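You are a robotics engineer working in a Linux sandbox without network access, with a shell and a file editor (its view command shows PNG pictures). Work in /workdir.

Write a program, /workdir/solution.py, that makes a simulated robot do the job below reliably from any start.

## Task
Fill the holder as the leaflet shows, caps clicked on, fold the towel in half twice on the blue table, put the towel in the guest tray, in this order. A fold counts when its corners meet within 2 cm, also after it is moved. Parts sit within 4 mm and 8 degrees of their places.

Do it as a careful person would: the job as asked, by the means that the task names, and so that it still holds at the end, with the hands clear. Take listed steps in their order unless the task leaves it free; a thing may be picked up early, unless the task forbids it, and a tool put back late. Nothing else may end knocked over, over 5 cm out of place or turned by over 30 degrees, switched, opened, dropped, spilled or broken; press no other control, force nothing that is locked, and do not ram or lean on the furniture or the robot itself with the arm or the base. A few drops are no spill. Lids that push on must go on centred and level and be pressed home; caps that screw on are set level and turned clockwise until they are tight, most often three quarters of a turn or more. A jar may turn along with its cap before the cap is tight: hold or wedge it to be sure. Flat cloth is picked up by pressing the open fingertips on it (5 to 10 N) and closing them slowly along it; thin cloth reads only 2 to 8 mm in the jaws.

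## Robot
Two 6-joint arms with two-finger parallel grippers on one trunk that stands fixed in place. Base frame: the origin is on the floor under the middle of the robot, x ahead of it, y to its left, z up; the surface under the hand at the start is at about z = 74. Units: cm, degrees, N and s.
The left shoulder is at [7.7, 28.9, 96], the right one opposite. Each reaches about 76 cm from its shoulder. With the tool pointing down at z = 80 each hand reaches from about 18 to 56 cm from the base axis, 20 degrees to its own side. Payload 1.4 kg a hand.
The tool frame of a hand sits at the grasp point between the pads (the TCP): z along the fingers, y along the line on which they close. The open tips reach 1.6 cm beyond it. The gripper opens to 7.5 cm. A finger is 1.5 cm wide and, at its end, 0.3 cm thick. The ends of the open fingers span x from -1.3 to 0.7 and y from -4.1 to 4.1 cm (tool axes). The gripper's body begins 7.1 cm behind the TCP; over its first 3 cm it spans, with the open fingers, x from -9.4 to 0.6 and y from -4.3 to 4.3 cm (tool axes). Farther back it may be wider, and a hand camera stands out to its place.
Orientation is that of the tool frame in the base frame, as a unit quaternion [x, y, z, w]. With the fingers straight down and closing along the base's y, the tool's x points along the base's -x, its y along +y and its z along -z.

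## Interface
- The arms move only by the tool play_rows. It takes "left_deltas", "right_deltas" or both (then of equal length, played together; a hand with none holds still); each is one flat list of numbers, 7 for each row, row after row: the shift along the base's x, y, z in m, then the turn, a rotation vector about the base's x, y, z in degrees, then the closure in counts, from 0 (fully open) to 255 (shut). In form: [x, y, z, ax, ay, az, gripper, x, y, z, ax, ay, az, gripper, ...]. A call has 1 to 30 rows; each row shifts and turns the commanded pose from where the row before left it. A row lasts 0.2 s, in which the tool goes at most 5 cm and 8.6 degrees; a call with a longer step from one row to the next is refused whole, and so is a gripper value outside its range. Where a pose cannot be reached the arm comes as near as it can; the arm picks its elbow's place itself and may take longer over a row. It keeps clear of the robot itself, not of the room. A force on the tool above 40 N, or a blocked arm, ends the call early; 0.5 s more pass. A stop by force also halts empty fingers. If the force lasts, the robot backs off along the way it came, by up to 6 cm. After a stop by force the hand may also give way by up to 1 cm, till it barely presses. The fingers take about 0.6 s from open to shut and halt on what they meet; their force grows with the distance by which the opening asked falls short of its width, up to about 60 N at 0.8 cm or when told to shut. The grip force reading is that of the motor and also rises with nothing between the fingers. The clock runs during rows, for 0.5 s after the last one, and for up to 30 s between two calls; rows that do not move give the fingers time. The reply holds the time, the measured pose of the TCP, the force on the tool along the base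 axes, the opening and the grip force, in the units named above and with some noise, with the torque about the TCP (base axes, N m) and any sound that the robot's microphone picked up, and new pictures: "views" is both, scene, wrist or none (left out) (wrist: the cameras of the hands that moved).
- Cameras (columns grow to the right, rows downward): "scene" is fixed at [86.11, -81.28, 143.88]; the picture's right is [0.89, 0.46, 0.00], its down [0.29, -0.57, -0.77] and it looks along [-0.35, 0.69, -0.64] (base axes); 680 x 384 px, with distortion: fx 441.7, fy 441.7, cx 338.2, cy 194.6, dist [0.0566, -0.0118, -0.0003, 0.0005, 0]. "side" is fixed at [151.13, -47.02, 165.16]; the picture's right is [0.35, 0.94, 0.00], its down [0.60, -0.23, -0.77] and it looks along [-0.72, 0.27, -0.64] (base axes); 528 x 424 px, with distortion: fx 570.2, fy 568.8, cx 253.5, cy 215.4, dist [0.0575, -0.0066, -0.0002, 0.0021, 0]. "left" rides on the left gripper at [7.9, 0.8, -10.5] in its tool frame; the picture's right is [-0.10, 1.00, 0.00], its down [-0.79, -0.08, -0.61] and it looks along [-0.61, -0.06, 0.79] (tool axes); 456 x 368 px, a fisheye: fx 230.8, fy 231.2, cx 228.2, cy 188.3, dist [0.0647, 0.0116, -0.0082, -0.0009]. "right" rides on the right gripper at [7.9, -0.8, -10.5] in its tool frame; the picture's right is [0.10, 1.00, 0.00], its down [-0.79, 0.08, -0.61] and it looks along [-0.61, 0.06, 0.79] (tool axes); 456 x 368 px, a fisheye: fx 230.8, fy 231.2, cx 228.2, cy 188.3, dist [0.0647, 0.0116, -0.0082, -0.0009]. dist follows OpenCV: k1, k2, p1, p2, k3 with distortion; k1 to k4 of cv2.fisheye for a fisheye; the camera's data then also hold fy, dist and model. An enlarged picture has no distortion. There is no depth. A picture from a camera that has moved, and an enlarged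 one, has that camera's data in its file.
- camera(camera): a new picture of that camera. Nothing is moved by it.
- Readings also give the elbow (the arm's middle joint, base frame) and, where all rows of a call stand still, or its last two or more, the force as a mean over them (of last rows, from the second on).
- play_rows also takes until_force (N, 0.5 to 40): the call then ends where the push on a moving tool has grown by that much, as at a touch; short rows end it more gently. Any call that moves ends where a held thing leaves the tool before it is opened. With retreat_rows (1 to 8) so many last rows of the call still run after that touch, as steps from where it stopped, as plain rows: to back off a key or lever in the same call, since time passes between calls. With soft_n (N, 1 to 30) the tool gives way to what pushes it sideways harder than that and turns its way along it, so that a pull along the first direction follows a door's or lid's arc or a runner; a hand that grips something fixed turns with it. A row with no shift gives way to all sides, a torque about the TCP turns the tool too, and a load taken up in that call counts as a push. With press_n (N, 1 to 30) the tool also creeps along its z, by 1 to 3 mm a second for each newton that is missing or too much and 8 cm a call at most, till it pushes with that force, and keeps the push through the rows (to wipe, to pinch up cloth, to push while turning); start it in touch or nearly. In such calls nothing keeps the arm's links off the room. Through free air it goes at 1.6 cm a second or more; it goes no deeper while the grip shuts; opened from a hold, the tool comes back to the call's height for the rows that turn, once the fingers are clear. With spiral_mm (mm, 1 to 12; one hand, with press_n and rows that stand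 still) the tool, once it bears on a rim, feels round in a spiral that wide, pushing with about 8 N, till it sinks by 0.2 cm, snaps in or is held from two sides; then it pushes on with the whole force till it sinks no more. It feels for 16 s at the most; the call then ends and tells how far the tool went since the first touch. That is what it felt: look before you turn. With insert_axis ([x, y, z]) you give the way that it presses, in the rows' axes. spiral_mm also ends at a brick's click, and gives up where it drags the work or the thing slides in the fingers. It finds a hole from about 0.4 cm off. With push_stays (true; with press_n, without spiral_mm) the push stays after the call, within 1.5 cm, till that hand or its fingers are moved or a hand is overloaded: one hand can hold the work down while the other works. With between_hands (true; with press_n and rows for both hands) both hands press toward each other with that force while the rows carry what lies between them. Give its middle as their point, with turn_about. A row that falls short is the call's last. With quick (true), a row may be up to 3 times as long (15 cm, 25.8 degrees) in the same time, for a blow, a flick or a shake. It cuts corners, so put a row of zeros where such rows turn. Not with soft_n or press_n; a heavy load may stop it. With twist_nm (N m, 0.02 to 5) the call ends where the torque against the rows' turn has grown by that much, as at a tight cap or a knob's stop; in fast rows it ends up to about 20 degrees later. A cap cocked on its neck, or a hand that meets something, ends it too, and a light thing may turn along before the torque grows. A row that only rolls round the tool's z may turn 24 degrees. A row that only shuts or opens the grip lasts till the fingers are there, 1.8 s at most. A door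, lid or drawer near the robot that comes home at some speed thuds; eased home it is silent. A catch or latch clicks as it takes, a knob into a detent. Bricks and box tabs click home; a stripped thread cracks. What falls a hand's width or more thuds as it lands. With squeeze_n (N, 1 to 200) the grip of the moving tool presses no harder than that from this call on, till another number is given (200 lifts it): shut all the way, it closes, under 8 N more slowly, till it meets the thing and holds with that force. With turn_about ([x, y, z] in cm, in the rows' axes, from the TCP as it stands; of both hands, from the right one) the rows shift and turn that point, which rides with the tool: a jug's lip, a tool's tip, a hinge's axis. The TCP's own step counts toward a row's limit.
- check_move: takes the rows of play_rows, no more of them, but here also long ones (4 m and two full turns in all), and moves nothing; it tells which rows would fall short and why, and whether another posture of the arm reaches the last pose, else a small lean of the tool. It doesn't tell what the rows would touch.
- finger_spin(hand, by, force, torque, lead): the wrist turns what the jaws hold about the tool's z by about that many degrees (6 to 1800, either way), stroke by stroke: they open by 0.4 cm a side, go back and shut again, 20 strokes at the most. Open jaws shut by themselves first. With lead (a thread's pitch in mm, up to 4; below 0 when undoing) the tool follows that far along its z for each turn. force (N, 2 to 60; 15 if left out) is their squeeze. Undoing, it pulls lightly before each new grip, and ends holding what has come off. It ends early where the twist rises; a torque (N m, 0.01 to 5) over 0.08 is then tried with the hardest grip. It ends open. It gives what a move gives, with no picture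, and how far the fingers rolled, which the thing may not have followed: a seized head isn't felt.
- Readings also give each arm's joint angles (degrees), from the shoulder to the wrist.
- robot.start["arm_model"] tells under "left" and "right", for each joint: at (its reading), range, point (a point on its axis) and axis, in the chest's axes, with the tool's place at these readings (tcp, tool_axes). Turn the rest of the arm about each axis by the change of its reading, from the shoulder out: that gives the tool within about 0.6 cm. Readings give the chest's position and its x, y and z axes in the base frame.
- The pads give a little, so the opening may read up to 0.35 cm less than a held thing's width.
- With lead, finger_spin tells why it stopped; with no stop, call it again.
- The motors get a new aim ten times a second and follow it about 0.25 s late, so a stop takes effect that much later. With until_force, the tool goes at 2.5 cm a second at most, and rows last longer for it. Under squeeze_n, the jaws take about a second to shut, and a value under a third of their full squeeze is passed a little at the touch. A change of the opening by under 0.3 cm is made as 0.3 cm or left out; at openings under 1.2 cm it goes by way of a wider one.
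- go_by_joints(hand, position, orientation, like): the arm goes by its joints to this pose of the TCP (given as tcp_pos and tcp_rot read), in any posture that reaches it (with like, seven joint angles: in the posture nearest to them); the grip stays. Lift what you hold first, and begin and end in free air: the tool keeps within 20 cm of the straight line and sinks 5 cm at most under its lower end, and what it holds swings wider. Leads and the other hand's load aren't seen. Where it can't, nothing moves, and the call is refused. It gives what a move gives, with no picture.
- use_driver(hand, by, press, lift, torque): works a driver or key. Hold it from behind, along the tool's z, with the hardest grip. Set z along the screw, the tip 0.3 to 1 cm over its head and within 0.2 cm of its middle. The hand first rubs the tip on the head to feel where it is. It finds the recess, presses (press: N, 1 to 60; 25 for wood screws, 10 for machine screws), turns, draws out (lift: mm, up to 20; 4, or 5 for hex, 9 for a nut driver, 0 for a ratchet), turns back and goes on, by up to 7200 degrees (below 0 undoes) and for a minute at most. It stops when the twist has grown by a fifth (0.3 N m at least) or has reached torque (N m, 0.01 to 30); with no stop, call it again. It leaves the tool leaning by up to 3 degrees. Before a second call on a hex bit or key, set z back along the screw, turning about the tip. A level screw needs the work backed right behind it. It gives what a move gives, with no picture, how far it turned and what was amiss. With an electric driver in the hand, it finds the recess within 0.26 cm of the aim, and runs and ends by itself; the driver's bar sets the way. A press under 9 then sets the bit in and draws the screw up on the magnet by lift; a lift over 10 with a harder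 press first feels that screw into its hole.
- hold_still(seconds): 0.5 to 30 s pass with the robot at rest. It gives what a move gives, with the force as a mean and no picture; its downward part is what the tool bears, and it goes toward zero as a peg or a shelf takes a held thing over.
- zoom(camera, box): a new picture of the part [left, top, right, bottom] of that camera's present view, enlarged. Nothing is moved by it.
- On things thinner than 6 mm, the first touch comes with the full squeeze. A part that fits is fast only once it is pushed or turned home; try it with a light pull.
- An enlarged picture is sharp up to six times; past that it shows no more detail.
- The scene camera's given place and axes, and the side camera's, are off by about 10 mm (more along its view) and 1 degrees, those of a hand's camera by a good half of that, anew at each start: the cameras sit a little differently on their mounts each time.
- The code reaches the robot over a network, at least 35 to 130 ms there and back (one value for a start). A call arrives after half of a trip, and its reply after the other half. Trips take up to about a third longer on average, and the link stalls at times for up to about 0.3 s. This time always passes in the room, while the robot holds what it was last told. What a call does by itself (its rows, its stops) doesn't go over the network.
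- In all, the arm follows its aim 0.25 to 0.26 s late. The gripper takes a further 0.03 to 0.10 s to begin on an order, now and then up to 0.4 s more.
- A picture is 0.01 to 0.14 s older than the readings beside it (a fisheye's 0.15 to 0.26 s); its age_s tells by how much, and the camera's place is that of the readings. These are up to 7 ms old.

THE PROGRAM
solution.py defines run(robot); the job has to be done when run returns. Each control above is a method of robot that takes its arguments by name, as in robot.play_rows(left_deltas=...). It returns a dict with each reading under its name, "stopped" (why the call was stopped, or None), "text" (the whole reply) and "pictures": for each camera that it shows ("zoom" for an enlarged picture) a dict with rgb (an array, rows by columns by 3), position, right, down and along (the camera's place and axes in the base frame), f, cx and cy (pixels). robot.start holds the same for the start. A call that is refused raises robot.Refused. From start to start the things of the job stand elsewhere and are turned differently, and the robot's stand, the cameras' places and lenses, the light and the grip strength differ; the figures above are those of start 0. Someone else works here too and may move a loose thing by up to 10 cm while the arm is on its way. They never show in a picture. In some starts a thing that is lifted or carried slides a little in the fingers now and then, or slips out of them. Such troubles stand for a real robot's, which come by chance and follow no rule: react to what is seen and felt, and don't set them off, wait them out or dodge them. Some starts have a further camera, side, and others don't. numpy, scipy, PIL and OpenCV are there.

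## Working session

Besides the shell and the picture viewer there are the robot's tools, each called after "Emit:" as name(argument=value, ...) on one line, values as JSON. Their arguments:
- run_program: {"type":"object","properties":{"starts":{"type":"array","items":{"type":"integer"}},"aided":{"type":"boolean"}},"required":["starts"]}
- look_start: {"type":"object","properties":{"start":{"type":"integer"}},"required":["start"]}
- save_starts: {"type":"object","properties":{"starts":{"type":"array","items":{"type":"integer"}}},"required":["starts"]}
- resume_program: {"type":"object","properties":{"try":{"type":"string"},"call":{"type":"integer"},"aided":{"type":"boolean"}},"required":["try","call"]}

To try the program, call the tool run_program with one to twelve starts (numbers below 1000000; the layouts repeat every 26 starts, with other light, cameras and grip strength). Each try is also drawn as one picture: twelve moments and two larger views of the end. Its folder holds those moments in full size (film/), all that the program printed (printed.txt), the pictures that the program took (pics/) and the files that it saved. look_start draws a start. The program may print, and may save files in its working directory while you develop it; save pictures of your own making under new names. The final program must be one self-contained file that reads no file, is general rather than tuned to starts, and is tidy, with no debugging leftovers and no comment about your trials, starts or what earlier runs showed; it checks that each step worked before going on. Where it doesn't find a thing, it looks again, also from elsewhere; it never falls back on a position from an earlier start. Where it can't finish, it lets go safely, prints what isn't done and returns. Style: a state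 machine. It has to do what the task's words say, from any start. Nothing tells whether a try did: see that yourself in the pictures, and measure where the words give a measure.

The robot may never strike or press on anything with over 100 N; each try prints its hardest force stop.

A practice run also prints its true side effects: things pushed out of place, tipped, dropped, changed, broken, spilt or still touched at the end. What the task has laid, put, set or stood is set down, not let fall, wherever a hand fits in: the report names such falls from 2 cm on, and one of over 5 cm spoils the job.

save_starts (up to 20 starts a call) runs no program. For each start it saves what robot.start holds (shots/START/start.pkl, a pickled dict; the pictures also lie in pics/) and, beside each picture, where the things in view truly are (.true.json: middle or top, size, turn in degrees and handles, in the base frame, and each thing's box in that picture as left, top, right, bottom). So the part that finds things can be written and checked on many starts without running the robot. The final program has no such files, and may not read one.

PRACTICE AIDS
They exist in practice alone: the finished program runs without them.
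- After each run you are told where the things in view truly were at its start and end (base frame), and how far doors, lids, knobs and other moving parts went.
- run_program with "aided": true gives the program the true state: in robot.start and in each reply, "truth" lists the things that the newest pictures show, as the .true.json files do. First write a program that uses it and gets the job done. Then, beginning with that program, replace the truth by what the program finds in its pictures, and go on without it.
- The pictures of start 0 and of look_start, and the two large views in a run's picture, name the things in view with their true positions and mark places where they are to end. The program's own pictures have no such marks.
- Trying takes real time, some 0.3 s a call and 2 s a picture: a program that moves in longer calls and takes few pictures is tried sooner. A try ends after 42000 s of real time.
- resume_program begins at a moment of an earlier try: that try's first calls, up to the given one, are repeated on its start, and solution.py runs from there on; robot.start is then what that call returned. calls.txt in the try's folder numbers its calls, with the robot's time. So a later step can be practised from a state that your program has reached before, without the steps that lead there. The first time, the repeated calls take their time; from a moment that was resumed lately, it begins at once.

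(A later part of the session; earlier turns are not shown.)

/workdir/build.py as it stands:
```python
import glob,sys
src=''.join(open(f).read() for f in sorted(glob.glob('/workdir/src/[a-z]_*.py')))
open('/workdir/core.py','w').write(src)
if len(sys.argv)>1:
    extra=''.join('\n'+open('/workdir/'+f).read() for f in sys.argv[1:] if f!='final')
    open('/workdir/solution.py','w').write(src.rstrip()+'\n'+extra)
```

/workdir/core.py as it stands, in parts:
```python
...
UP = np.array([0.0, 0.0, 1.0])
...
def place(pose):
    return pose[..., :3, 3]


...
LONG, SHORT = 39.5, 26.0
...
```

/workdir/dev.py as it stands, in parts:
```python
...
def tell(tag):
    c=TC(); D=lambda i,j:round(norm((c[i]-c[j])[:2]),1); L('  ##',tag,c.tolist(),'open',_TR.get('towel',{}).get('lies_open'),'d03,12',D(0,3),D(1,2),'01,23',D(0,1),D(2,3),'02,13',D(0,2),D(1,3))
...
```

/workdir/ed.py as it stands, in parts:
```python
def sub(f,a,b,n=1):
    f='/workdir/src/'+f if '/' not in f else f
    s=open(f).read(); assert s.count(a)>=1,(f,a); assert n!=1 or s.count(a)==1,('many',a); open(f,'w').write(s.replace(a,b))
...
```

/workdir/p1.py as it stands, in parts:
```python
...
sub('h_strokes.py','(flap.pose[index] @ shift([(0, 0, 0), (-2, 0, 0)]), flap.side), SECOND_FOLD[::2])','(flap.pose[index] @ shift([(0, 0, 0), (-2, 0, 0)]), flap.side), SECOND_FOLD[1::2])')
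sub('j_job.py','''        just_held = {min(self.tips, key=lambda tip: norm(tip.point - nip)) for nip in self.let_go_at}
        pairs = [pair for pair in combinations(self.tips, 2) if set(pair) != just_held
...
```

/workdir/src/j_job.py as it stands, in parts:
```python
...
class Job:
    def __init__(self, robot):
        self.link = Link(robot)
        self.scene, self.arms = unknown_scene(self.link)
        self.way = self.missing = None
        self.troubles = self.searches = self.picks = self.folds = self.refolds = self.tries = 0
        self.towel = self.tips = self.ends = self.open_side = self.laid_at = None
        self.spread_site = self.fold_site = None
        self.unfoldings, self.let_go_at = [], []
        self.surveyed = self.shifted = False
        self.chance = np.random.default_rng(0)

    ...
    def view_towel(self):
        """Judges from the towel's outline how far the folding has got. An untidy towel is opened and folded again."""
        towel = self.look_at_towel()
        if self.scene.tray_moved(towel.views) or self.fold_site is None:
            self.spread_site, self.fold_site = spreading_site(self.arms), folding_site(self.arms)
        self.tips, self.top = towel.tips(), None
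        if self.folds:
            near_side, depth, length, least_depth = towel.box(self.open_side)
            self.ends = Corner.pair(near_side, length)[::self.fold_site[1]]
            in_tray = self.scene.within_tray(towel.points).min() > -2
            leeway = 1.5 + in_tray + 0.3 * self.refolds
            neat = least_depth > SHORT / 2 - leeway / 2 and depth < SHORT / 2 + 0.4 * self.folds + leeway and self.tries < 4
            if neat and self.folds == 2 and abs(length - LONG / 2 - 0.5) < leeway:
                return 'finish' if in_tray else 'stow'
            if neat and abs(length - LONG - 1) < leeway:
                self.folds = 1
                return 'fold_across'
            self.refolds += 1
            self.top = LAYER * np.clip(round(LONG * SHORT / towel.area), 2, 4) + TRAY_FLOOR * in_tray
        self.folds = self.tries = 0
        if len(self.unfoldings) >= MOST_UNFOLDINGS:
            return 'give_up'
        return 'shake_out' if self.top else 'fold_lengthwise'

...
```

```bash
cd /workdir && cat src/g_towel.py && cat dev.py && cat x1.py && cat resume.txt
```

```text
# ---------------------------------------------------------------------------------------------
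# Seeing the towel
# ---------------------------------------------------------------------------------------------

LONG, SHORT = 39.5, 26.0
DIAGONAL = np.hypot(LONG, SHORT)
LAYER = 0.7
CELL = 0.25
# The least score of a corner that lies flat.
FLAT = 0.68
# How far from a corner the long edge is pinched.
INSET = 1.8
BANDS = np.array([0.15, 0.45, 0.9])


def disc(radius):
    return cv2.getStructuringElement(cv2.MORPH_ELLIPSE, (2 * round(radius / CELL) + 1,) * 2)


def corner_plan(side):
    """A square tip of cloth on the bare table, with a white stripe that runs beside its short edge."""
    def band(sign):
        return np.r_[grid(np.arange(1, 7.5), sign * BANDS), grid(-sign * BANDS, [-1, -2, -3, -4, -8.5, -9.5])]

    plan = [(np.array([[0.5, -0.5], [0.5, -1], [1, -0.5]]), {YELLOW: 0.1, TABLE: -0.1}),
            (band(-1), {YELLOW: 0.35, TABLE: -0.35}), (band(1), {YELLOW: -0.35, TABLE: 0.35}),
            (grid([0.9, 1.8, 2.7, 3.6], -np.linspace(4.4, 7.9, 8)), {WHITE: 0.6, OTHER: 0.6, TABLE: -0.3})]
    return [(points * (1, side), worth) for points, worth in plan]


class Corner:
    """A corner that lies flat. Its x runs along the short edge; side is 1 if the cloth lies right of that."""

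    def __init__(self, pose, side, score=0.0):
        self.pose, self.side, self.score = pose, side, score
        self.point, self.heading = place(pose), azimuth(pose[..., :3, 0])

    @classmethod
    def pair(cls, middle, length=LONG):
        """The left and the right end of an edge."""
        return [cls(middle @ shift([0, side * length / 2, 0]), side) for side in (1, -1)]

    def moved(self, along, outward):
        return Corner(self.pose @ shift([along, self.side * outward, 0]), self.side)

    def points_to(self, point):
        """By how many degrees its long edge misses a point."""
        return abs(wrap(azimuth(point - self.point) - self.heading + 90 * self.side))

    def hem(self, facing):
        """Axes for a pinch across the short edge (0), or across the long one by a hand that faces left (1) or right (-1)."""
        return Corner(self.pose @ shift([0, -self.side * INSET, 0]) @ turn(2, 90 * facing), facing) if facing else self

    def frames(self, stroke):
        """Frames for the fingertips from rows of: way along the short edge, way outward, height and lean."""
        return self.pose[..., None, :, :] @ shift(stroke[:, :3] * (1, self.side, 1)) @ turn(0, -self.side * stroke[:, 3])

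    def fitted(self, views, layers=1, reach=2.5, swing=12):
        z, template = TABLE_Z + LAYER * (layers - 0.5), corner_plan(self.side)
        plan, _ = match_plan(views, z, template, self.point, reach, self.heading + np.arange(-swing, swing + 1, 4), 0.3)
        plan, score = match_plan(views, z, template, plan, 0.5, plan[2] + np.arange(-4, 5), 0.1)
        return Corner(flat_pose(*plan), self.side, score)


def edge_between(left, right):
    """The middle of the edge between two corners, with x square to it."""
    return flat_pose(*(left.point + right.point)[:2] / 2, azimuth(left.point - right.point) - 90)


class Tip:
    """A place where the towel's outline juts out: perhaps one of its corners."""

    def __init__(self, footprint, point, fill):
        self.point, self.fill = at_height(point, TABLE_Z), fill
        self.outward = azimuth(point - footprint.points[norm(footprint.points - point) < 5].mean(0))
        guesses = [Corner(flat_pose(*point[:2], self.outward - 135 * side), side) for side in (1, -1)]
        self.corner = max((guess.fitted(footprint.views, 1, 1.5, 20) for guess in guesses), key=lambda corner: corner.score)
        self.striped = footprint.stripe(self.corner, 6.0)

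    @property
    def flat(self):
        return self.corner.score > FLAT and self.striped > 0.6 and self.fill > 0.25

    @property
    def likeness(self):
        """How much it looks like a corner, from 0 to 1."""
        return 1.0 if self.flat else np.clip((0.4 - self.fill) * 4, 0, 0.6) + 0.2 * max(self.striped, 0)


class Footprint:
    """The towel from above, as the part of a plane that all pictures show covered by it."""

    def __init__(self, views, around, z):
        axis = np.arange(-45, 45, CELL)
        self.views, self.cells = views, grid(axis + around[0], axis + around[1], [z]).reshape(len(axis), len(axis), 3)
        labels = np.array([view.label_at(self.cells) for view in views])
        sights, bare = (labels < DARK).sum(0), np.isin(labels, (TABLE, BROWN)).any(0)
        yellow = ((labels == YELLOW).sum(0) > 0.4 * sights) & ~bare
        yellow = cv2.morphologyEx(yellow.astype(np.uint8), cv2.MORPH_OPEN, disc(0.25))
        cloth = cv2.morphologyEx(yellow, cv2.MORPH_CLOSE, disc(2.0)) & ~bare
        count, parts, stats, _ = cv2.connectedComponentsWithStats(cloth)
        self.mask = ndimage.binary_fill_holes(parts == (1 + stats[1:, 4].argmax() if count > 1 else -1))
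        self.white = np.isin(labels, (WHITE, OTHER)).sum(0) > 0.4 * sights
        self.points = self.cells[self.mask]
        self.area = len(self.points) * CELL ** 2
        self.hidden = self.cells[(cv2.dilate(self.mask.astype(np.uint8), disc(1.5)) > 0) & (sights == 0)]

    @property
    def middle(self):
        return at_height(self.points.mean(0), TABLE_Z)

    def tips(self):
        fills = cv2.filter2D(self.mask.astype(np.float32), -1, disc(4) / disc(4).sum())
        outline = max(cv2.findContours(self.mask.astype(np.uint8), cv2.RETR_EXTERNAL, cv2.CHAIN_APPROX_NONE)[0], key=len)
        columns, rows = outline[:, 0].T
        fills = ndimage.gaussian_filter1d(fills[rows, columns], 1.5, mode='wrap')
        jutting = (fills == ndimage.minimum_filter1d(fills, 25, mode='wrap')) & (fills < 0.42)
        return [Tip(self, point, fill) for point, fill in zip(self.cells[rows, columns][jutting], fills[jutting])]

    def box(self, heading):
        """The tightest rectangle round it: the middle of its near side, its depth and length; and the towel's least depth."""
        frames = turn(2, heading + np.arange(-44, 45, 0.5))
        frame = frames[np.ptp(carry(inverse(frames), self.points[::3]), axis=1)[:, :2].prod(1).argmin()]
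        ahead, aside, _ = carry(inverse(frame), self.points).T
        counts, borders = np.histogram(aside, 6, (aside.min() + 2, aside.max() - 2))
        near = frame @ shift([ahead.min(), (aside.min() + aside.max()) / 2, TABLE_Z])
        return near, np.ptp(ahead), np.ptp(aside), counts.min() * CELL ** 2 / (borders[1] - borders[0])

    def still_there(self, view):
        core = self.cells[cv2.erode(self.mask.astype(np.uint8), disc(1.0)) > 0]
        labels = view.label_at(core)
        return np.sum(labels == TABLE) < 0.05 * np.sum(labels < DARK) + 100

    def stripe(self, corner, distance):
        """How plainly a white stripe meets a corner's long edge at about this distance from it."""
        aside = np.arange(-4, 4.1, 0.4)
        lines = carry(corner.pose, grid(np.arange(-0.5, 9, CELL), -corner.side * (distance + aside), [0]))
        index = tuple(np.round((lines - self.cells[0, 0])[:, :2] / CELL).astype(int).clip(0, len(self.cells) - 1).T)
        cloth, white = (layer[index].reshape(-1, len(aside)) for layer in (self.mask, self.white))
        inward = np.cumsum(cloth, 0) * CELL
        whiteness = (cloth & white & (inward > 0.5) & (inward <= 4.5)).sum(0) * CELL / 4
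        return whiteness[abs(aside) < 1.7].max() - np.median(whiteness)

    def promise(self, *tips):
        """How well the towel is likely to hang from two tips: best from the ends of a long edge that lies on top."""
        span = norm(tips[0].point - tips[1].point)
        value = (min(span, 44) - 38) / 10 + (tips[0].likeness + tips[1].likeness) / 2
        for tip, other in (tips, tips[::-1]):
            if tip.flat and tip.corner.points_to(other.point) < 18 and span < LONG + 1.5:
                side = tip.corner.side
                edge = Corner(flat_pose(*tip.point[:2], azimuth(other.point - tip.point) + 90 * side), side)
                return value + (1.5 * other.likeness if self.stripe(edge, LONG / 2 - 0.5) > 0.6 else -0.6)
        return value


def survey_towel(arms, around, layers):
    """Looks down on the towel from two places, and again wherever its outline is hidden."""
    aside = arms[0].scene.table[:3, 0] * (9 if layers < 4 else 3)
    in_tray = arms[0].scene.within_tray(around) > 3
    views, targets = fixed_views(arms[0].link, arms[0].scene) if in_tray else [], [around - aside, around + aside]
    for _ in range(3):
        for target in targets:
            views += look_with_either(arms, target, 0.0, 2.0)
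        footprint = Footprint(views or fixed_views(arms[0].link, arms[0].scene), around, around[2] + LAYER * layers / 2)
        if footprint.area < 100:
            around, views = spot_towel(arms), []
            targets = [around - aside, around + aside]
        elif len(footprint.hidden) * CELL ** 2 > 3:
            targets = footprint.hidden[np.argsort(footprint.hidden @ aside)[[0, -1]]]
        else:
            break
    if footprint.area < 100:
        raise Trouble('the towel is not to be seen')
    return footprint


def fixed_views(link, scene):
    return [scene.view(camera, link.picture(camera)) for camera in link.fixed_cameras]


def look_at_tray(arms):
    scene = arms[0].scene
    views = look_with_either(arms, place(scene.tray), 0.0, 2.0) + fixed_views(arms[0].link, scene)
    if not scene.find_tray(views, place(scene.tray), 14):
        raise Trouble('the tray is not to be seen')


def spot_towel(arms):
    """Where the fixed cameras show the towel."""
    link, scene = arms[0].link, arms[0].scene
    footprint = Footprint(fixed_views(link, scene), carry(scene.holder, [0, -15, 0]), TABLE_Z + 1)
    if footprint.area < 20:
        raise Trouble('the towel is not to be seen')
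    return footprint.middle


# ---- development instrumentation only ----
import pickle as _pk, time as _tm, sys as _sys, os as _os, traceback as _tb, types as _ty, glob as _gl
np.set_printoptions(precision=2,suppress=True,linewidth=200,legacy='1.25')
_LOG=open('log.txt','w'); _T0=_tm.time(); _TR={'all':[],'n0':0}; _CALLS=[]
def L(*a):
    print(*a,file=_LOG); _LOG.flush()
def ncall(): return _TR['n0']+len(_CALLS)
_call=Link.call
def _logged(self,control,**k):
    r=_call(self,control,**k); _CALLS.append((control,k,{a:({c:{x:y for x,y in d.items() if x!='rgb'} for c,d in b.items()} if a=='pictures' else b) for a,b in r.items()}))
    if r.get('truth'): _TR['all']=r['truth']
    n=ncall(); fn=[f.name for f in _tb.extract_stack()[-9:-1] if f.name not in('play','run','_logged','_logged2','<module>','g','<genexpr>','<listcomp>','work','w_')][-3:]
    if control=='play_rows':
        o={a:b for a,b in k.items() if 'deltas' not in a}; hs=[h for h in HANDS if h+'_deltas' in k]
        extra=[l[:90] for l in r['text'].split('\n') if any(w in l for w in('heard','short'))]
        L(n,'t%.0f'%r['time_s'],'>'.join(fn),len(k[hs[0]+'_deltas'])//7,o or '',*['%s %s F%s gap %s/%s'%(h[0],np.array(r[h+'_tcp_pos']),np.array(r[h+'_wrist_force']),r[h+'_finger_gap'],r[h+'_finger_force']) for h in hs],(r['stopped'] or '')[:75],*extra)
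    else: L(n,control,*k.values(),'>'.join(fn))
    for c,p in (r.get('pictures') or {}).items():
        if p.get('rgb') is not None:
            _os.makedirs('my',exist_ok=True); cv2.imwrite('my/%03d_%s.png'%(n,c),p['rgb'][...,::-1])
    return r
Link.call=_logged
def truth(name): return [t for t in _TR['all'] if name in t['name']]
def near(p,d=3.5): return [(t['name'][-12:],t['centre'],t['tilt']) for t in _TR['all'] if 'centre' in t and norm(np.array(t['centre'])-p)<d and 'tilt' in t]
def after(owner,name,note):
    f=getattr(owner,name) if owner else globals()[name]
    def w_(*a,**k):
        r=f(*a,**k); L('     ',name,*note(r,*a)); return r
    if owner: setattr(owner,name,w_)
    else: globals()[name]=w_
after(Arm,'approach',lambda r,arm,goal,*a:(difference(goal,arm.pose),))
after(None,'check_load',lambda q,arm:(place(arm.grasp),'foot',place(arm.pose@arm.grasp),near(place(arm.pose))))
def _snap(job,state):
    _sys.modules[__name__]=m=_ty.ModuleType(__name__); m.__dict__.update(globals())
    rb,job.link.robot=job.link.robot,None; pics=job.link.readings.pop('pictures',None)
    _os.makedirs('snap',exist_ok=True)
    for h,l in job.scene.calibration.lights.items():
        if len(l)>=12: l[:]=[None]*12
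    try: _pk.dump((job,state,ncall()),open('snap/%03d.pkl'%ncall(),'wb'))
    except Exception as e: L('snap failed',repr(e))
    job.link.robot=rb
    if pics is not None: job.link.readings['pictures']=pics
class _Un(_pk.Unpickler):
    def find_class(self,m,n): return globals()[n] if n in globals() and 'numpy' not in m and m!='builtins' else super().find_class(m,n)
def resumed(robot):
    robot.start.setdefault('pictures',{})
    p=[l for l in open('/workdir/resume.txt').read().split() if l.split('/')[0].split('_')[1]==_os.getcwd().split('/')[-1].split('_')[1]][-1]
    p,_,at=p.partition(':'); job,state,n=_Un(open('/workdir/runs/'+p,'rb')).load(); _TR['n0']=int(at or n)
    job.link.robot=robot; job.link.readings.update(robot.start); _TR['all']=robot.start.get('truth') or []
    fresh=Job(robot); job.troubles=0; job.surveyed=True; job.link.fixed_cameras=[c for c in('side','scene') if c in job.scene.blues]
    for old,new in ((job,fresh),(job.scene,fresh.scene),(job.link,fresh.link),*zip(job.arms,fresh.arms)):
        for k,v in vars(new).items(): old.__dict__.setdefault(k,v)
    for a in job.arms if at else (): a.command,a.closure,a.lag,a.drift=a.read_pose,255*(1-min(a.gap,7.5)/7.5),np.zeros(6),np.eye(4)
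    return job,state
def _note(job,name,r):
    w=getattr(job,'way',None)
    if name.startswith('choose') and r=='pick': L('   way',NAMES[w.thing.kind],w.arm.hand,'slant',w.slant,w.pick,w.put,'cost %.1f'%w.cost,'final',w.final,'at',job.scene.foot(w.thing),'to',w.target)
    if name in('survey','search'): L('   things',[(t.kind,job.scene.foot(t)[:2].round(1).tolist(),round(t.support,1)) for t in job.scene.things])
def _wrap(name):
    f=getattr(Job,name)
    def g(self):
        if _tm.time()-_T0>_CAP and name in('spread_out','search'): raise RuntimeError('time cap')
        L('==',name,'call',ncall(),'real %.0f'%(_tm.time()-_T0)); _snap(self,name)
        try: r=f(self)
        except Trouble as e: L('   TROUBLE',e); raise
        _note(self,name,r); return r
    setattr(Job,name,g)
for _n in getattr(Job,'STATES',('survey','choose_bottle','choose_cap','pick','put')): _wrap(_n)
def main(robot):
    job,state=resumed(robot) if robot.start.get('time_s',1)>0 else (Job(robot),'survey')
    job.work(state)
def run(robot):
    _pk.dump(dict(robot.start),open('start.pkl','wb'))
    try: main(robot)
    except Exception: L(_tb.format_exc()); print(_tb.format_exc().splitlines()[-1])
    finally: _pk.dump(_CALLS,open('calls.pkl','wb'))
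for _k,_v in dict(votes=0,checks=0).items(): setattr(Thing,_k,_v)
# towel logging
def TC(): return np.array(_TR.get('towel',{'own_corners':np.zeros((4,3))})['own_corners'])
_logged0=Link.call
def _logged2(self,control,**k):
    r=_logged0(self,control,**k)
    if truth('towel'): _TR['towel']=truth('towel')[0]
    return r
Link.call=_logged2
def tell(tag):
    c=TC(); D=lambda i,j:round(norm((c[i]-c[j])[:2]),1); L('  ##',tag,c.tolist(),'open',_TR.get('towel',{}).get('lies_open'),'d03,12',D(0,3),D(1,2),'01,23',D(0,1),D(2,3),'02,13',D(0,2),D(1,3))
def which(p):
    d=norm((TC()-p)[:,:2]); return 'c%d:%.1f'%(d.argmin(),d.min())
def local(corner,d=5): 
    c=carry(inverse(corner.pose),TC())*(1,corner.side,1); return {i:x.round(1).tolist() for i,x in enumerate(c) if norm(x[:2])<d}
def draw_towel(job):
    f=job.towel; c=f.middle; k=.16; ax=np.arange(-28,28,k); P=grid(ax+c[0],ax+c[1],[f.cells[0,0,2]]).reshape(len(ax),len(ax),3)[::-1,::-1]
    W=np.array([(v.label_at(P)<DARK)*norm(P-v.eye)**-12*1e20+1e-9 for v in f.views]); I=np.array([v.sample(v.image,v.project(P)) for v in f.views])
    im=((I*W[...,None]).sum(0)/W.sum(0)[...,None]).astype(np.uint8).copy(); px=lambda p:(int((28-p[1]+c[1])/k),int((28-p[0]+c[0])/k))
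    for p in f.cells[f.mask&~ndimage.binary_erosion(f.mask)][::2]: cv2.circle(im,px(p),0,(0,255,0))
    for j,p in enumerate(TC()): cv2.circle(im,px(p),3,(255,0,0),-1); cv2.putText(im,str(j),px(p+[.6,-.6,0]),0,.5,(255,0,0),1)
    for t in job.tips if not job.folds else (): cv2.line(im,px(t.corner.point),px(carry(t.corner.pose,[0,-4*t.corner.side,0])),(0,255,255),2) if t.flat else cv2.line(im,px(t.point),px(t.point+4*t.likeness*level(t.outward)),(255,255,255),2)
    cv2.putText(im,'%s:%d %s'%(_os.getcwd().split('start')[-1],ncall(),job.unfoldings[-1:]),(3,340),0,.55,(255,255,0),2); cv2.imwrite('t%03d.png'%ncall(),im[...,::-1])
_note0=_note
def _note(job,name,r):
    _note0(job,name,r)
    if name=='view_towel':
        f=job.towel; tell('view area %.0f views %d -> %s'%(f.area,len(f.views),r)); draw_towel(job)
        if job.open_side is not None and (job.folds or job.refolds>_TR.get('rf',0)): _TR['rf']=job.refolds; L('  ## box',np.round(f.box(job.open_side)[1:],1),'tray',round(job.scene.within_tray(f.points).min(),1))
        if not job.folds: L('  ## tips',[(which(t.point),round(t.corner.score,2),round(float(t.fill),2),round(t.striped,1)) for t in job.tips])
after(None,'stretch',lambda r,arms:('##',round(r,1),'z',TC()[:,2]))
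def keep(name,c,v): _sys.modules[__name__].__dict__.update(globals()); _pk.dump((name,c,v,TC()),open('snap/look%03d.pkl'%ncall(),'wb'))
_look=Arm.look
def _look2(self): _TR['view']=v=_look(self); return v
Arm.look=_look2
after(None,'sight_corner',lambda r,arm,c,n,*a:('##',arm.hand,'score %.2f'%r.score,'moved',difference(c.pose,r.pose)[[0,1,5]].round(1),local(r),keep('sight%d'%n,r,_TR['view']) or ''))
_take_hold=take_hold
def take_hold(*P):
    n=ncall(); _take_hold(*P)
    for p in P:
        arm,h=p.arm,p.corner.hem(p.facing)
        L('      nip_hem ## op',p.grip.opening,arm.hand,'calls',ncall()-n,'gap',arm.gap,arm.reading('finger_force'),'stray',p.stray[:2].round(1),'nip',(carry(inverse(h.pose),nip_of(arm))*(1,h.side,1)).round(1),'tilt',round(np.degrees(np.arcsin(arm.pose[:3,2]@h.pose[:3,0]))),'side',h.side,local(h,8))
after(None,'release',lambda r,arms,*a:(tell('released') or '',))
_fitted=Corner.fitted
def _fit2(self,views,layers=1,reach=2.5,swing=12):
    r=_fitted(self,views,layers,reach,swing)
    if 'fold_lengthwise' in [f.name for f in _tb.extract_stack()[-3:]]: L('      lower ## score %.2f'%r.score,'moved',difference(self.pose,r.pose)[[0,1,5]].round(1),local(r))
    return r
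Corner.fitted=_fit2
_sweep=sweep
def stage(): return next((f.name for f in _tb.extract_stack()[::-1] if f.name in('fold_lengthwise','fold_across','stow','cycle')),None)
def film(arm,c,half):
    for cam in [x for x in ('side','scene') if x in arm.scene.blues and _os.path.exists('/workdir/FILM')][:1]:
        v=_TR[cam]=_TR.get(cam) or View(arm.link.call('camera',camera=cam)['pictures'][cam])
        px=v.project(c); s=half*v.scale(c); box=np.clip(np.r_[px-s,px+s],0,np.r_[v.size,v.size])
        if min(box[2:]-box[:2])>20: cv2.imwrite('o%04d_%s_%s.png'%(ncall(),stage()[-4:],cam[:2]),arm.link.call('zoom',camera=cam,box=[int(b) for b in box])['pictures']['zoom']['rgb'][...,::-1])
def sweep(paths,speed=3.0,held=True):
    arm=next(iter(paths)); st=stage()
    if st and nip_of(arm)[2]<TABLE_Z+3 and held: film(arm,nip_of(arm),11)
    _sweep(paths,speed,held)
    if st:
        c=np.mean([nip_of(a) for a in paths],0); h=c[2]-TABLE_Z; film(arm,c-h/2*UP,26 if len(paths)>1 else 11+h/3)
def _slim(v): return {k:(x.astype(np.uint8) if k=='image' else x) for k,x in vars(v).items()}
View.__getstate__=_slim
# fold diagnostics
_release=release
def release(arms,opening=3.0,ways_out=None):
    fr=_sys._getframe(1); name,V=fr.f_code.co_name,fr.f_locals
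    refs={'fold_lengthwise':lambda:V['seen'],'fold_across':lambda:[V['end']]}.get(name,lambda:[])()
    for arm,c in zip(arms,refs): L('      laid ##',arm.hand,'nip',(carry(inverse(c.pose),nip_of(arm))*(1,c.side,1)).round(1),'lean',round(np.degrees(np.arcsin(-c.side*arm.pose[:3,2]@c.pose[:3,1]))),local(c))
    _release(arms,opening,ways_out)
    for arm,c in zip(arms,refs):
        v=arm.look(); L('      after ##',local(c)); keep(name,c,v)
_START=int(_os.getcwd().split('start')[-1]) if 'start' in _os.getcwd() else 0
_CAP=2700
def main(robot):
    job,state=resumed(robot); job.fold_site=None
    job.work('view_towel')
058_start107/snap/396.pkl
```

```bash
cd /workdir && cat src/e_arm.py
```

```text
# ---------------------------------------------------------------------------------------------
# Arms: shapes, routes and moves in true (calibrated) poses
# ---------------------------------------------------------------------------------------------

FULL_OPENING = 7.5
CEILING = TABLE_Z + 8.8
ROW_UNITS = np.array([100, 100, 100, 1, 1, 1])
# Degrees by which each joint's command must turn to take up the play that friction leaves.
PLAY = np.array([0.35, 0.7, 0.7, 0.7, 0.6, 0.6])


def hand_balls(opening, side):
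    """Balls (x, y, z, radius in tool axes) that fill the fingers, the gripper's body and the camera."""
    balls = [(8.6, 0.75 * side, -12, 1.6)] + [(x, 0, -12.2, 0.8) for x in (0, 2, 4, 6)]
    balls += [(-4.4, 0, z, 3.0) for z in (-11, -14, -17)]
    balls += [(x, y, -7.9, 1.4) for x in (-8.4, -5.8, -3.2, -0.7) for y in (-2.8, 0, 2.8)]
    for z, back in ((1.3, -0.5), (0.4, -1.4), (-0.7, -2.3), (-2, -3.2), (-3.6, -4.6), (-5.4, -8.6)):
        radius = max(0.3, 0.17 + 0.13 * (1.6 - z))
        for x in np.linspace(0.65 - radius, back + radius, int((0.65 - back) / 1.6) + 2):
            balls += [(x, sign * (opening / 2 + radius), z, radius) for sign in (-1, 1)]
    return np.array(balls, float)


def closure_for(opening):
    return 255 * (1 - opening / FULL_OPENING)


def eased(count):
    """Shares of a way for so many rows, gentle at both ends."""
    share = np.arange(count + 1) / count
    return share + 0.6 * share * (1 - share) * (2 * share - 1)


class Link:
    """The connection to the robot, with its newest readings."""

    def __init__(self, robot):
        self.robot = robot
        self.readings = dict(robot.start)
        self.fixed_cameras = [camera for camera in ('side', 'scene') if camera in robot.start['pictures']]
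        self.snaps = 0

    def call(self, control, **arguments):
        try:
            reply = getattr(self.robot, control)(**arguments)
        except self.robot.Refused as refusal:
            raise Trouble(f'{control} was refused: {refusal}') from refusal
        self.readings.update(reply)
        self.snaps += 'snap' in str(reply.get('heard'))
        return reply

    def picture(self, camera):
        return self.call('camera', camera=camera)['pictures'][camera]

    def play(self, rows, **options):
        """Plays rows for one arm or both; gives the reply of the last call."""
        count = max(len(part) for part in rows.values())
        for start in range(0, count, 30):
            deltas = {f'{arm.hand}_deltas': [float(value) for value in np.ravel(part[start:start + 30])]
                      for arm, part in rows.items()}
            reply = self.call('play_rows', **deltas, **options)
            for arm, part in rows.items():
                arm.follow(np.array(part[start:start + 30], float), reply['stopped'] or '')
            if reply['stopped']:
                break
        return reply


class Arm:
    def __init__(self, hand, link, scene):
        self.hand, self.link, self.scene = hand, link, scene
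        self.calibration = scene.calibration
        self.linkage = self.calibration.linkages[hand]
        self.closure, self.misses = 0.0, 0
        self.drift = np.eye(4)
        self.command, self.lag, self.sense = self.read_pose, np.zeros(6), np.ones(6)
        self.load = self.grasp = self.other = None

    def reading(self, name):
        return self.link.readings[f'{self.hand}_{name}']

    @property
    def angles(self):
        return self.linkage.angles(self.reading('joint angles'))

    @property
    def gap(self):
        return self.reading('finger_gap')

    @property
    def read_pose(self):
        pose = shift(self.reading('tcp_pos'))
        pose[:3, :3] = Rotation.from_quat(self.reading('tcp_rot')).as_matrix()
        return pose

    @property
    def pose(self):
        """Where the tool truly is."""
        error = self.calibration.true_links(self.hand, self.angles)[6] @ inverse(self.linkage.tool(self.angles))
        return self.drift @ error @ self.read_pose

    def follow(self, rows, stopped):
        """Keeps track of the commanded pose and closure through rows that have been played."""
        way = [self.command]
        for row in rows:
            way += [stepped(way[-1], row[:6] * ROW_UNITS * share) for share in (0.25, 0.5, 0.75, 1)]
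        self.command, self.closure = way[-1], rows[-1, 6]
        if "row's line" in stopped:
            self.command = min(way, key=lambda pose: norm(place(pose) - place(self.read_pose)))
        elif stopped:
            self.command = self.read_pose

    def catch_up(self):
        """In free air the tool rests near its command; where it does not, the command was misjudged."""
        step = difference(self.command, self.read_pose)
        astray = norm(step[:3]) > 0.9 or norm(step[3:]) > 3
        if astray:
            self.command = self.read_pose
        return astray

    def heading_to(self, point):
        return azimuth(point - self.linkage.base)

    def reach(self, poses):
        """Joint readings for true poses, and the slack that they leave."""
        return self.calibration.angles_for(self.hand, inverse(self.drift) @ poses)

    def balls(self, angles, opening, loaded=True, as_read=False):
        """Centres and radii of balls that fill the forearm, the hand and its load."""
        links = self.linkage.links(angles) if as_read else self.drift @ self.calibration.true_links(self.hand, angles)
        parts = [(2, np.array([[x, 0, 5, 3.8] for x in (0, 8, 16, 24)], float)),
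                 (3, np.array([[0, 0, 0, 4], [5, 0, -7.4, 3.2]])), (6, hand_balls(opening, self.linkage.side))]
        if loaded and self.load is not None:
            heights = (0.85,) if self.load.kind == CAP else (1.2, 3.5, 5.8)
            parts.append((6, np.c_[carry(self.grasp, np.outer(heights, UP)), np.full(len(heights), 1.7)]))
        centres = np.concatenate([carry(links[..., link, :, :], balls[:, :3]) for link, balls in parts], -2)
        return centres, np.concatenate([balls[:, 3] for _, balls in parts])

    def body_room(self, angles, opening, guard=0.9):
        """Clearance from the robot's body, truly and as the robot's own guard reckons it."""
        centres, radii = self.balls(angles, opening)
        guarded = body_gap(self.balls(angles, opening, as_read=True)[0]) - guard
        return (np.minimum(body_gap(centres), guarded) - radii).min(-1)

    def room(self, angles):
        """Clearance in transit: above all loose things, and away from the leaflet and the robot."""
        centres, radii = self.balls(angles, self.gap)
        theirs, their_radii = self.other.balls(self.other.angles, self.other.gap)
        theirs, their_radii = theirs[their_radii > 1.3], their_radii[their_radii > 1.3]
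        gap = np.minimum(centres[..., 2] - CEILING, self.scene.gap(centres, self.scene.things) - 1)
        gap = np.minimum(gap, (norm(centres[..., None, :] - theirs) - their_radii).min(-1) - 2)
        return np.minimum((gap - radii).min(-1), self.body_room(angles, self.gap))

    def route(self, goal):
        """Joint waypoints from here to the goal angles that keep clear of everything."""
        start, shares = self.angles, np.linspace(0, 1, 13)[:, None]
        needed = min(0.8, *(self.room(np.array([start, goal])) - 0.4))
        if self.room(start + (goal - start) * shares).min() >= needed:
            return [start, goal]
        middle = self.calibration.true_links(self.hand, (start + goal) / 2)[6]
        heading, vias = self.heading_to(place(middle)), []
        for out, up, tilt in grid([0, -8, 8, -16, 16], [0, 4, 8, 14, 20], [0, 15, 35]):
            via, slack = self.reach(stepped(middle, np.r_[level(heading) * out + UP * up, level(heading - 90) * tilt]))
            if slack > 1:
                vias.append(via)
        for via in sorted(vias, key=lambda via: norm(via - start) + norm(via - goal)):
            if self.room(np.r_[start + (via - start) * shares, via + (goal - via) * shares]).min() >= needed:
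                return [start, via, goal]
        raise Trouble(f'the {self.hand} arm has no free route')

    def rows(self, read_poses, opening=None):
        """Rows that lead through these poses (as read); the fingers go to the opening on the way."""
        steps = difference(read_poses[:-1], read_poses[1:]) / ROW_UNITS
        closure = self.closure if opening is None else closure_for(opening)
        return np.c_[steps, np.full(len(steps), closure)]

    @staticmethod
    def row_count(read_poses, speed):
        """How many rows a finely sampled way needs at this speed (cm a row)."""
        steps = difference(read_poses[:-1], read_poses[1:])
        longest = np.maximum(norm(steps[:, :3]) / min(speed, 4.6), norm(steps[:, 3:]) / 8).max()
        return int(np.ceil(1.32 * longest * len(steps) + 1e-6))

    def play(self, rows, **options):
        """Plays rows; a stop that was not asked for is trouble."""
        reply = self.link.play({self: rows}, **options)
        stopped = reply['stopped'] or ''
        if stopped and ('left the tool' in stopped or 'until_force' not in options):
            raise Trouble(f'the {self.hand} arm stopped: {stopped}')
        return reply

    def travel(self, goal, opening=None):
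        """Goes through free air to a pose above the loose things."""
        self.drift = np.eye(4)
        angles, slack = self.reach(goal)
        if slack < -1:
            raise Trouble(f'the {self.hand} arm cannot reach that pose')
        self.lag = np.zeros(6)
        self.catch_up()
        self.pass_through(np.array(self.route(angles)), opening)
        if self.catch_up():
            self.line(goal)

    def pass_through(self, waypoints, opening):
        way = np.r_[0, np.cumsum(norm(np.diff(waypoints, axis=0)) + 1e-6)]
        ahead = difference(self.linkage.tool(waypoints[0]), self.command)

        def poses(shares):
            angles = np.stack([np.interp(shares * way[-1], way, joint) for joint in waypoints.T], -1)
            return np.array([stepped(pose, ahead * (1 - share)) for pose, share in zip(self.linkage.tool(angles), shares)])

        self.play(self.rows(poses(eased(self.row_count(poses(np.linspace(0, 1, 41)), 4.6))), opening))

    def aim_for(self, goal):
        """The joint angles to command for a true pose, given the lag that friction was seen to leave."""
        angles, slack = self.reach(goal)
        if np.min(slack) < -4:
            raise Trouble(f'the {self.hand} arm cannot reach that pose')
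        return angles + self.lag

    def leg(self, start, end, speed):
        return between(start, end, eased(self.row_count(np.array([start, end]), speed)))[1:]

    def line_rows(self, goal, speed=2.5, opening=None):
        poses = self.leg(self.command, self.linkage.tool(self.aim_for(goal)), speed)
        return self.rows(np.concatenate([[self.command], poses]), opening)

    def line(self, goal, speed=2.5, opening=None, **options):
        return self.play(self.line_rows(goal, speed, opening), **options)

    def pass_by(self, goals):
        """Goes through true poses that lie close together, one to a row."""
        return self.play(self.rows(np.concatenate([[self.command], self.linkage.tool(self.aim_for(np.array(goals)))])))

    def approach(self, goal, speed=2.0):
        """Comes down to a pose with each joint turning its usual way at the end, so that its lag repeats."""
        now, angles = self.linkage.solve(self.command)[0], self.aim_for(goal)
        if not self.lag.any():
            self.sense = np.sign(angles - self.aim_for(raised(goal, 1.0)))
            self.sense[[0, 4, 5]] = 1, -1, 1
        via, end = self.linkage.tool(np.array([angles - self.sense * np.maximum(self.sense * (angles - now), PLAY), angles]))
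        self.play(self.rows(np.concatenate([[self.command], self.leg(self.command, via, 2), [via], self.leg(via, end, speed)])))
        if norm(self.miss(goal)) > 1.6:
            raise Trouble(f'something holds the {self.hand} arm back')
        self.lag = angles - self.reach(self.pose)[0]

    def miss(self, goal):
        return place(self.pose) - place(goal)

    def bearing(self, goal, point, force):
        """The command at which the tool, in this true pose, bears down on one of its points with a force."""
        angles = self.aim_for(goal)
        return self.linkage.tool(angles + self.linkage.strain(angles, carry(self.linkage.tool(angles), point), -force * UP))

    def push(self, start, point, forces):
        """From the command `start`, at which it just touches, the tool bears down on a point with these forces."""
        angles = self.linkage.solve(start)[0]
        strain = self.linkage.strain(angles, carry(start @ inverse(self.pose), point), -UP)
        count = self.row_count(self.linkage.tool(angles + np.outer(np.linspace(*forces, 5), strain)), 1.2)
        poses = self.linkage.tool(angles + np.outer(np.linspace(*forces, count + 1), strain))
        return self.play(self.rows(np.concatenate([[self.command], poses[1:]])))

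    def grip(self, opening, rows=1, **options):
        closures = np.linspace(self.closure, closure_for(opening), rows + 1)[1:]
        return self.play(np.c_[np.zeros((rows, 6)), closures], **options)

    def lifted(self, pose, opening, loaded=True):
        """The pose straight above this one at which hand and load are over the loose things."""
        balls = hand_balls(opening, self.linkage.side)
        lowest = (carry(pose, balls[:, :3])[..., 2] - balls[:, 3]).min(-1)
        if loaded and self.load is not None:
            lowest = np.minimum(lowest, place(pose @ self.grasp)[..., 2] - 0.5)
        return raised(pose, np.maximum(CEILING + 1.0 - lowest, 0))

    def rise(self, speed=2.5):
        """Straight up out of the work, as far as needed and as far as the arm can."""
        pose = self.pose
        way = between(pose, self.lifted(pose, self.gap), np.linspace(0, 1, 11))
        way = way[:max(1, np.argmin(np.r_[self.reach(way)[1] > -2, False]))]
        if norm(place(way[-1]) - place(pose)) > 0.5:
            self.line(way[-1], speed)

    def park(self):
        side = self.linkage.side
        home = tool_pose([20, 50 * side, 100], 55 * side, 15)
        if norm(place(self.pose) - place(home)) > 4:
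            self.rise()
            self.travel(home)

    def look(self):
        """Takes a picture with the hand's camera and lets the scene take it in."""
        calibration = self.calibration
        view = self.scene.view(self.hand, self.link.picture(self.hand), self.angles)
        self.drift = np.eye(4)
        if self.gap > FULL_OPENING - 0.05:
            calibration.add_fingertips(view, self.read_pose)
        covers = [] if self.load is None else hulls_of(view, shape_of(self.load.kind), self.pose @ self.grasp)
        view.seen = self.scene.observe(view, covers)
        calibration.aim(view)
        drift = twist(calibration.values[calibration.blocks[self.hand][calibration.DRIFT]])
        self.drift = view.pose @ drift @ inverse(view.pose)
        return view


def unknown_scene(link):
    """A scene of which nothing is known yet, and the two arms in it."""
    scene = Scene()
    left, right = arms = [Arm(hand, link, scene) for hand in HANDS]
    left.other, right.other = right, left
    return scene, arms
```

```bash
cd /workdir && python - <<'E'
from ed import *
sub('j_job.py','self.towel = self.tips = self.ends = self.open_side = self.laid_at = None','self.towel = self.tips = self.top = self.ends = self.open_side = self.laid_at = None')
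sub('j_job.py','least_depth > SHORT / 2 - leeway / 2 and','least_depth > SHORT / 2 - 0.8 * leeway and')
E
cat > x3.py <<'E'
_finish=Job.finish
def _fin(self):
    tell('FINISH real %.0f refolds %d unfoldings %d'%(_tm.time()-_T0,self.refolds,len(self.unfoldings)))
    if _tm.time()-_T0>_CAP-600: return _finish(self)
    self.tries=4; self.refolds=-1; self.unfoldings=[]; self.troubles=0; self.laid_at=place(self.scene.tray)+0.8*UP
    return 'view_towel'
Job.finish=_fin
_CAP=3000
E
python build.py dev.py x1.py && cat mock2.py | head -60 && timeout 550 python mock2.py 058_start107 396 2>&1 | tail -30
```

```text
import sys; src=open('/workdir/mock.py').read().replace("G['run'](R())",'''
G['keep']=lambda *a:None; G['_TR']['view']=None; G['look_at_tray']=lambda a:None; G['fixed_views']=lambda *a:[]; G['Scene'].tray_moved=lambda *a:False
job,state=G['resumed'](R()); job.link.readings['left_finger_force']=job.link.readings['right_finger_force']=30
site,side=job.fold_site=G['folding_site'](job.arms); print(job.fold_lengthwise())
job.ends=G['Corner'].pair(site)[::side]; print(job.fold_across())
G['TC']=lambda:np.tile(job.ends[1].point,(4,1)); G['Job'].look_at_towel=lambda s:s.towel
print(job.stow()); print(job.finish()); job.tips=job.towel.tips(); print(job.spread_out())
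'''); exec(src)
view_towel
view_towel
view_towel
Done: the holder is filled and the folded towel lies in the tray.
None
view_towel
```

```bash
cd /workdir && python build.py dev.py x3.py && cp -r src src_063 && python -c "import ast;ast.parse(open('solution.py').read())" && df -h . | tail -1
```

```text
/dev/vda        252G   19G   63G  23% /
```

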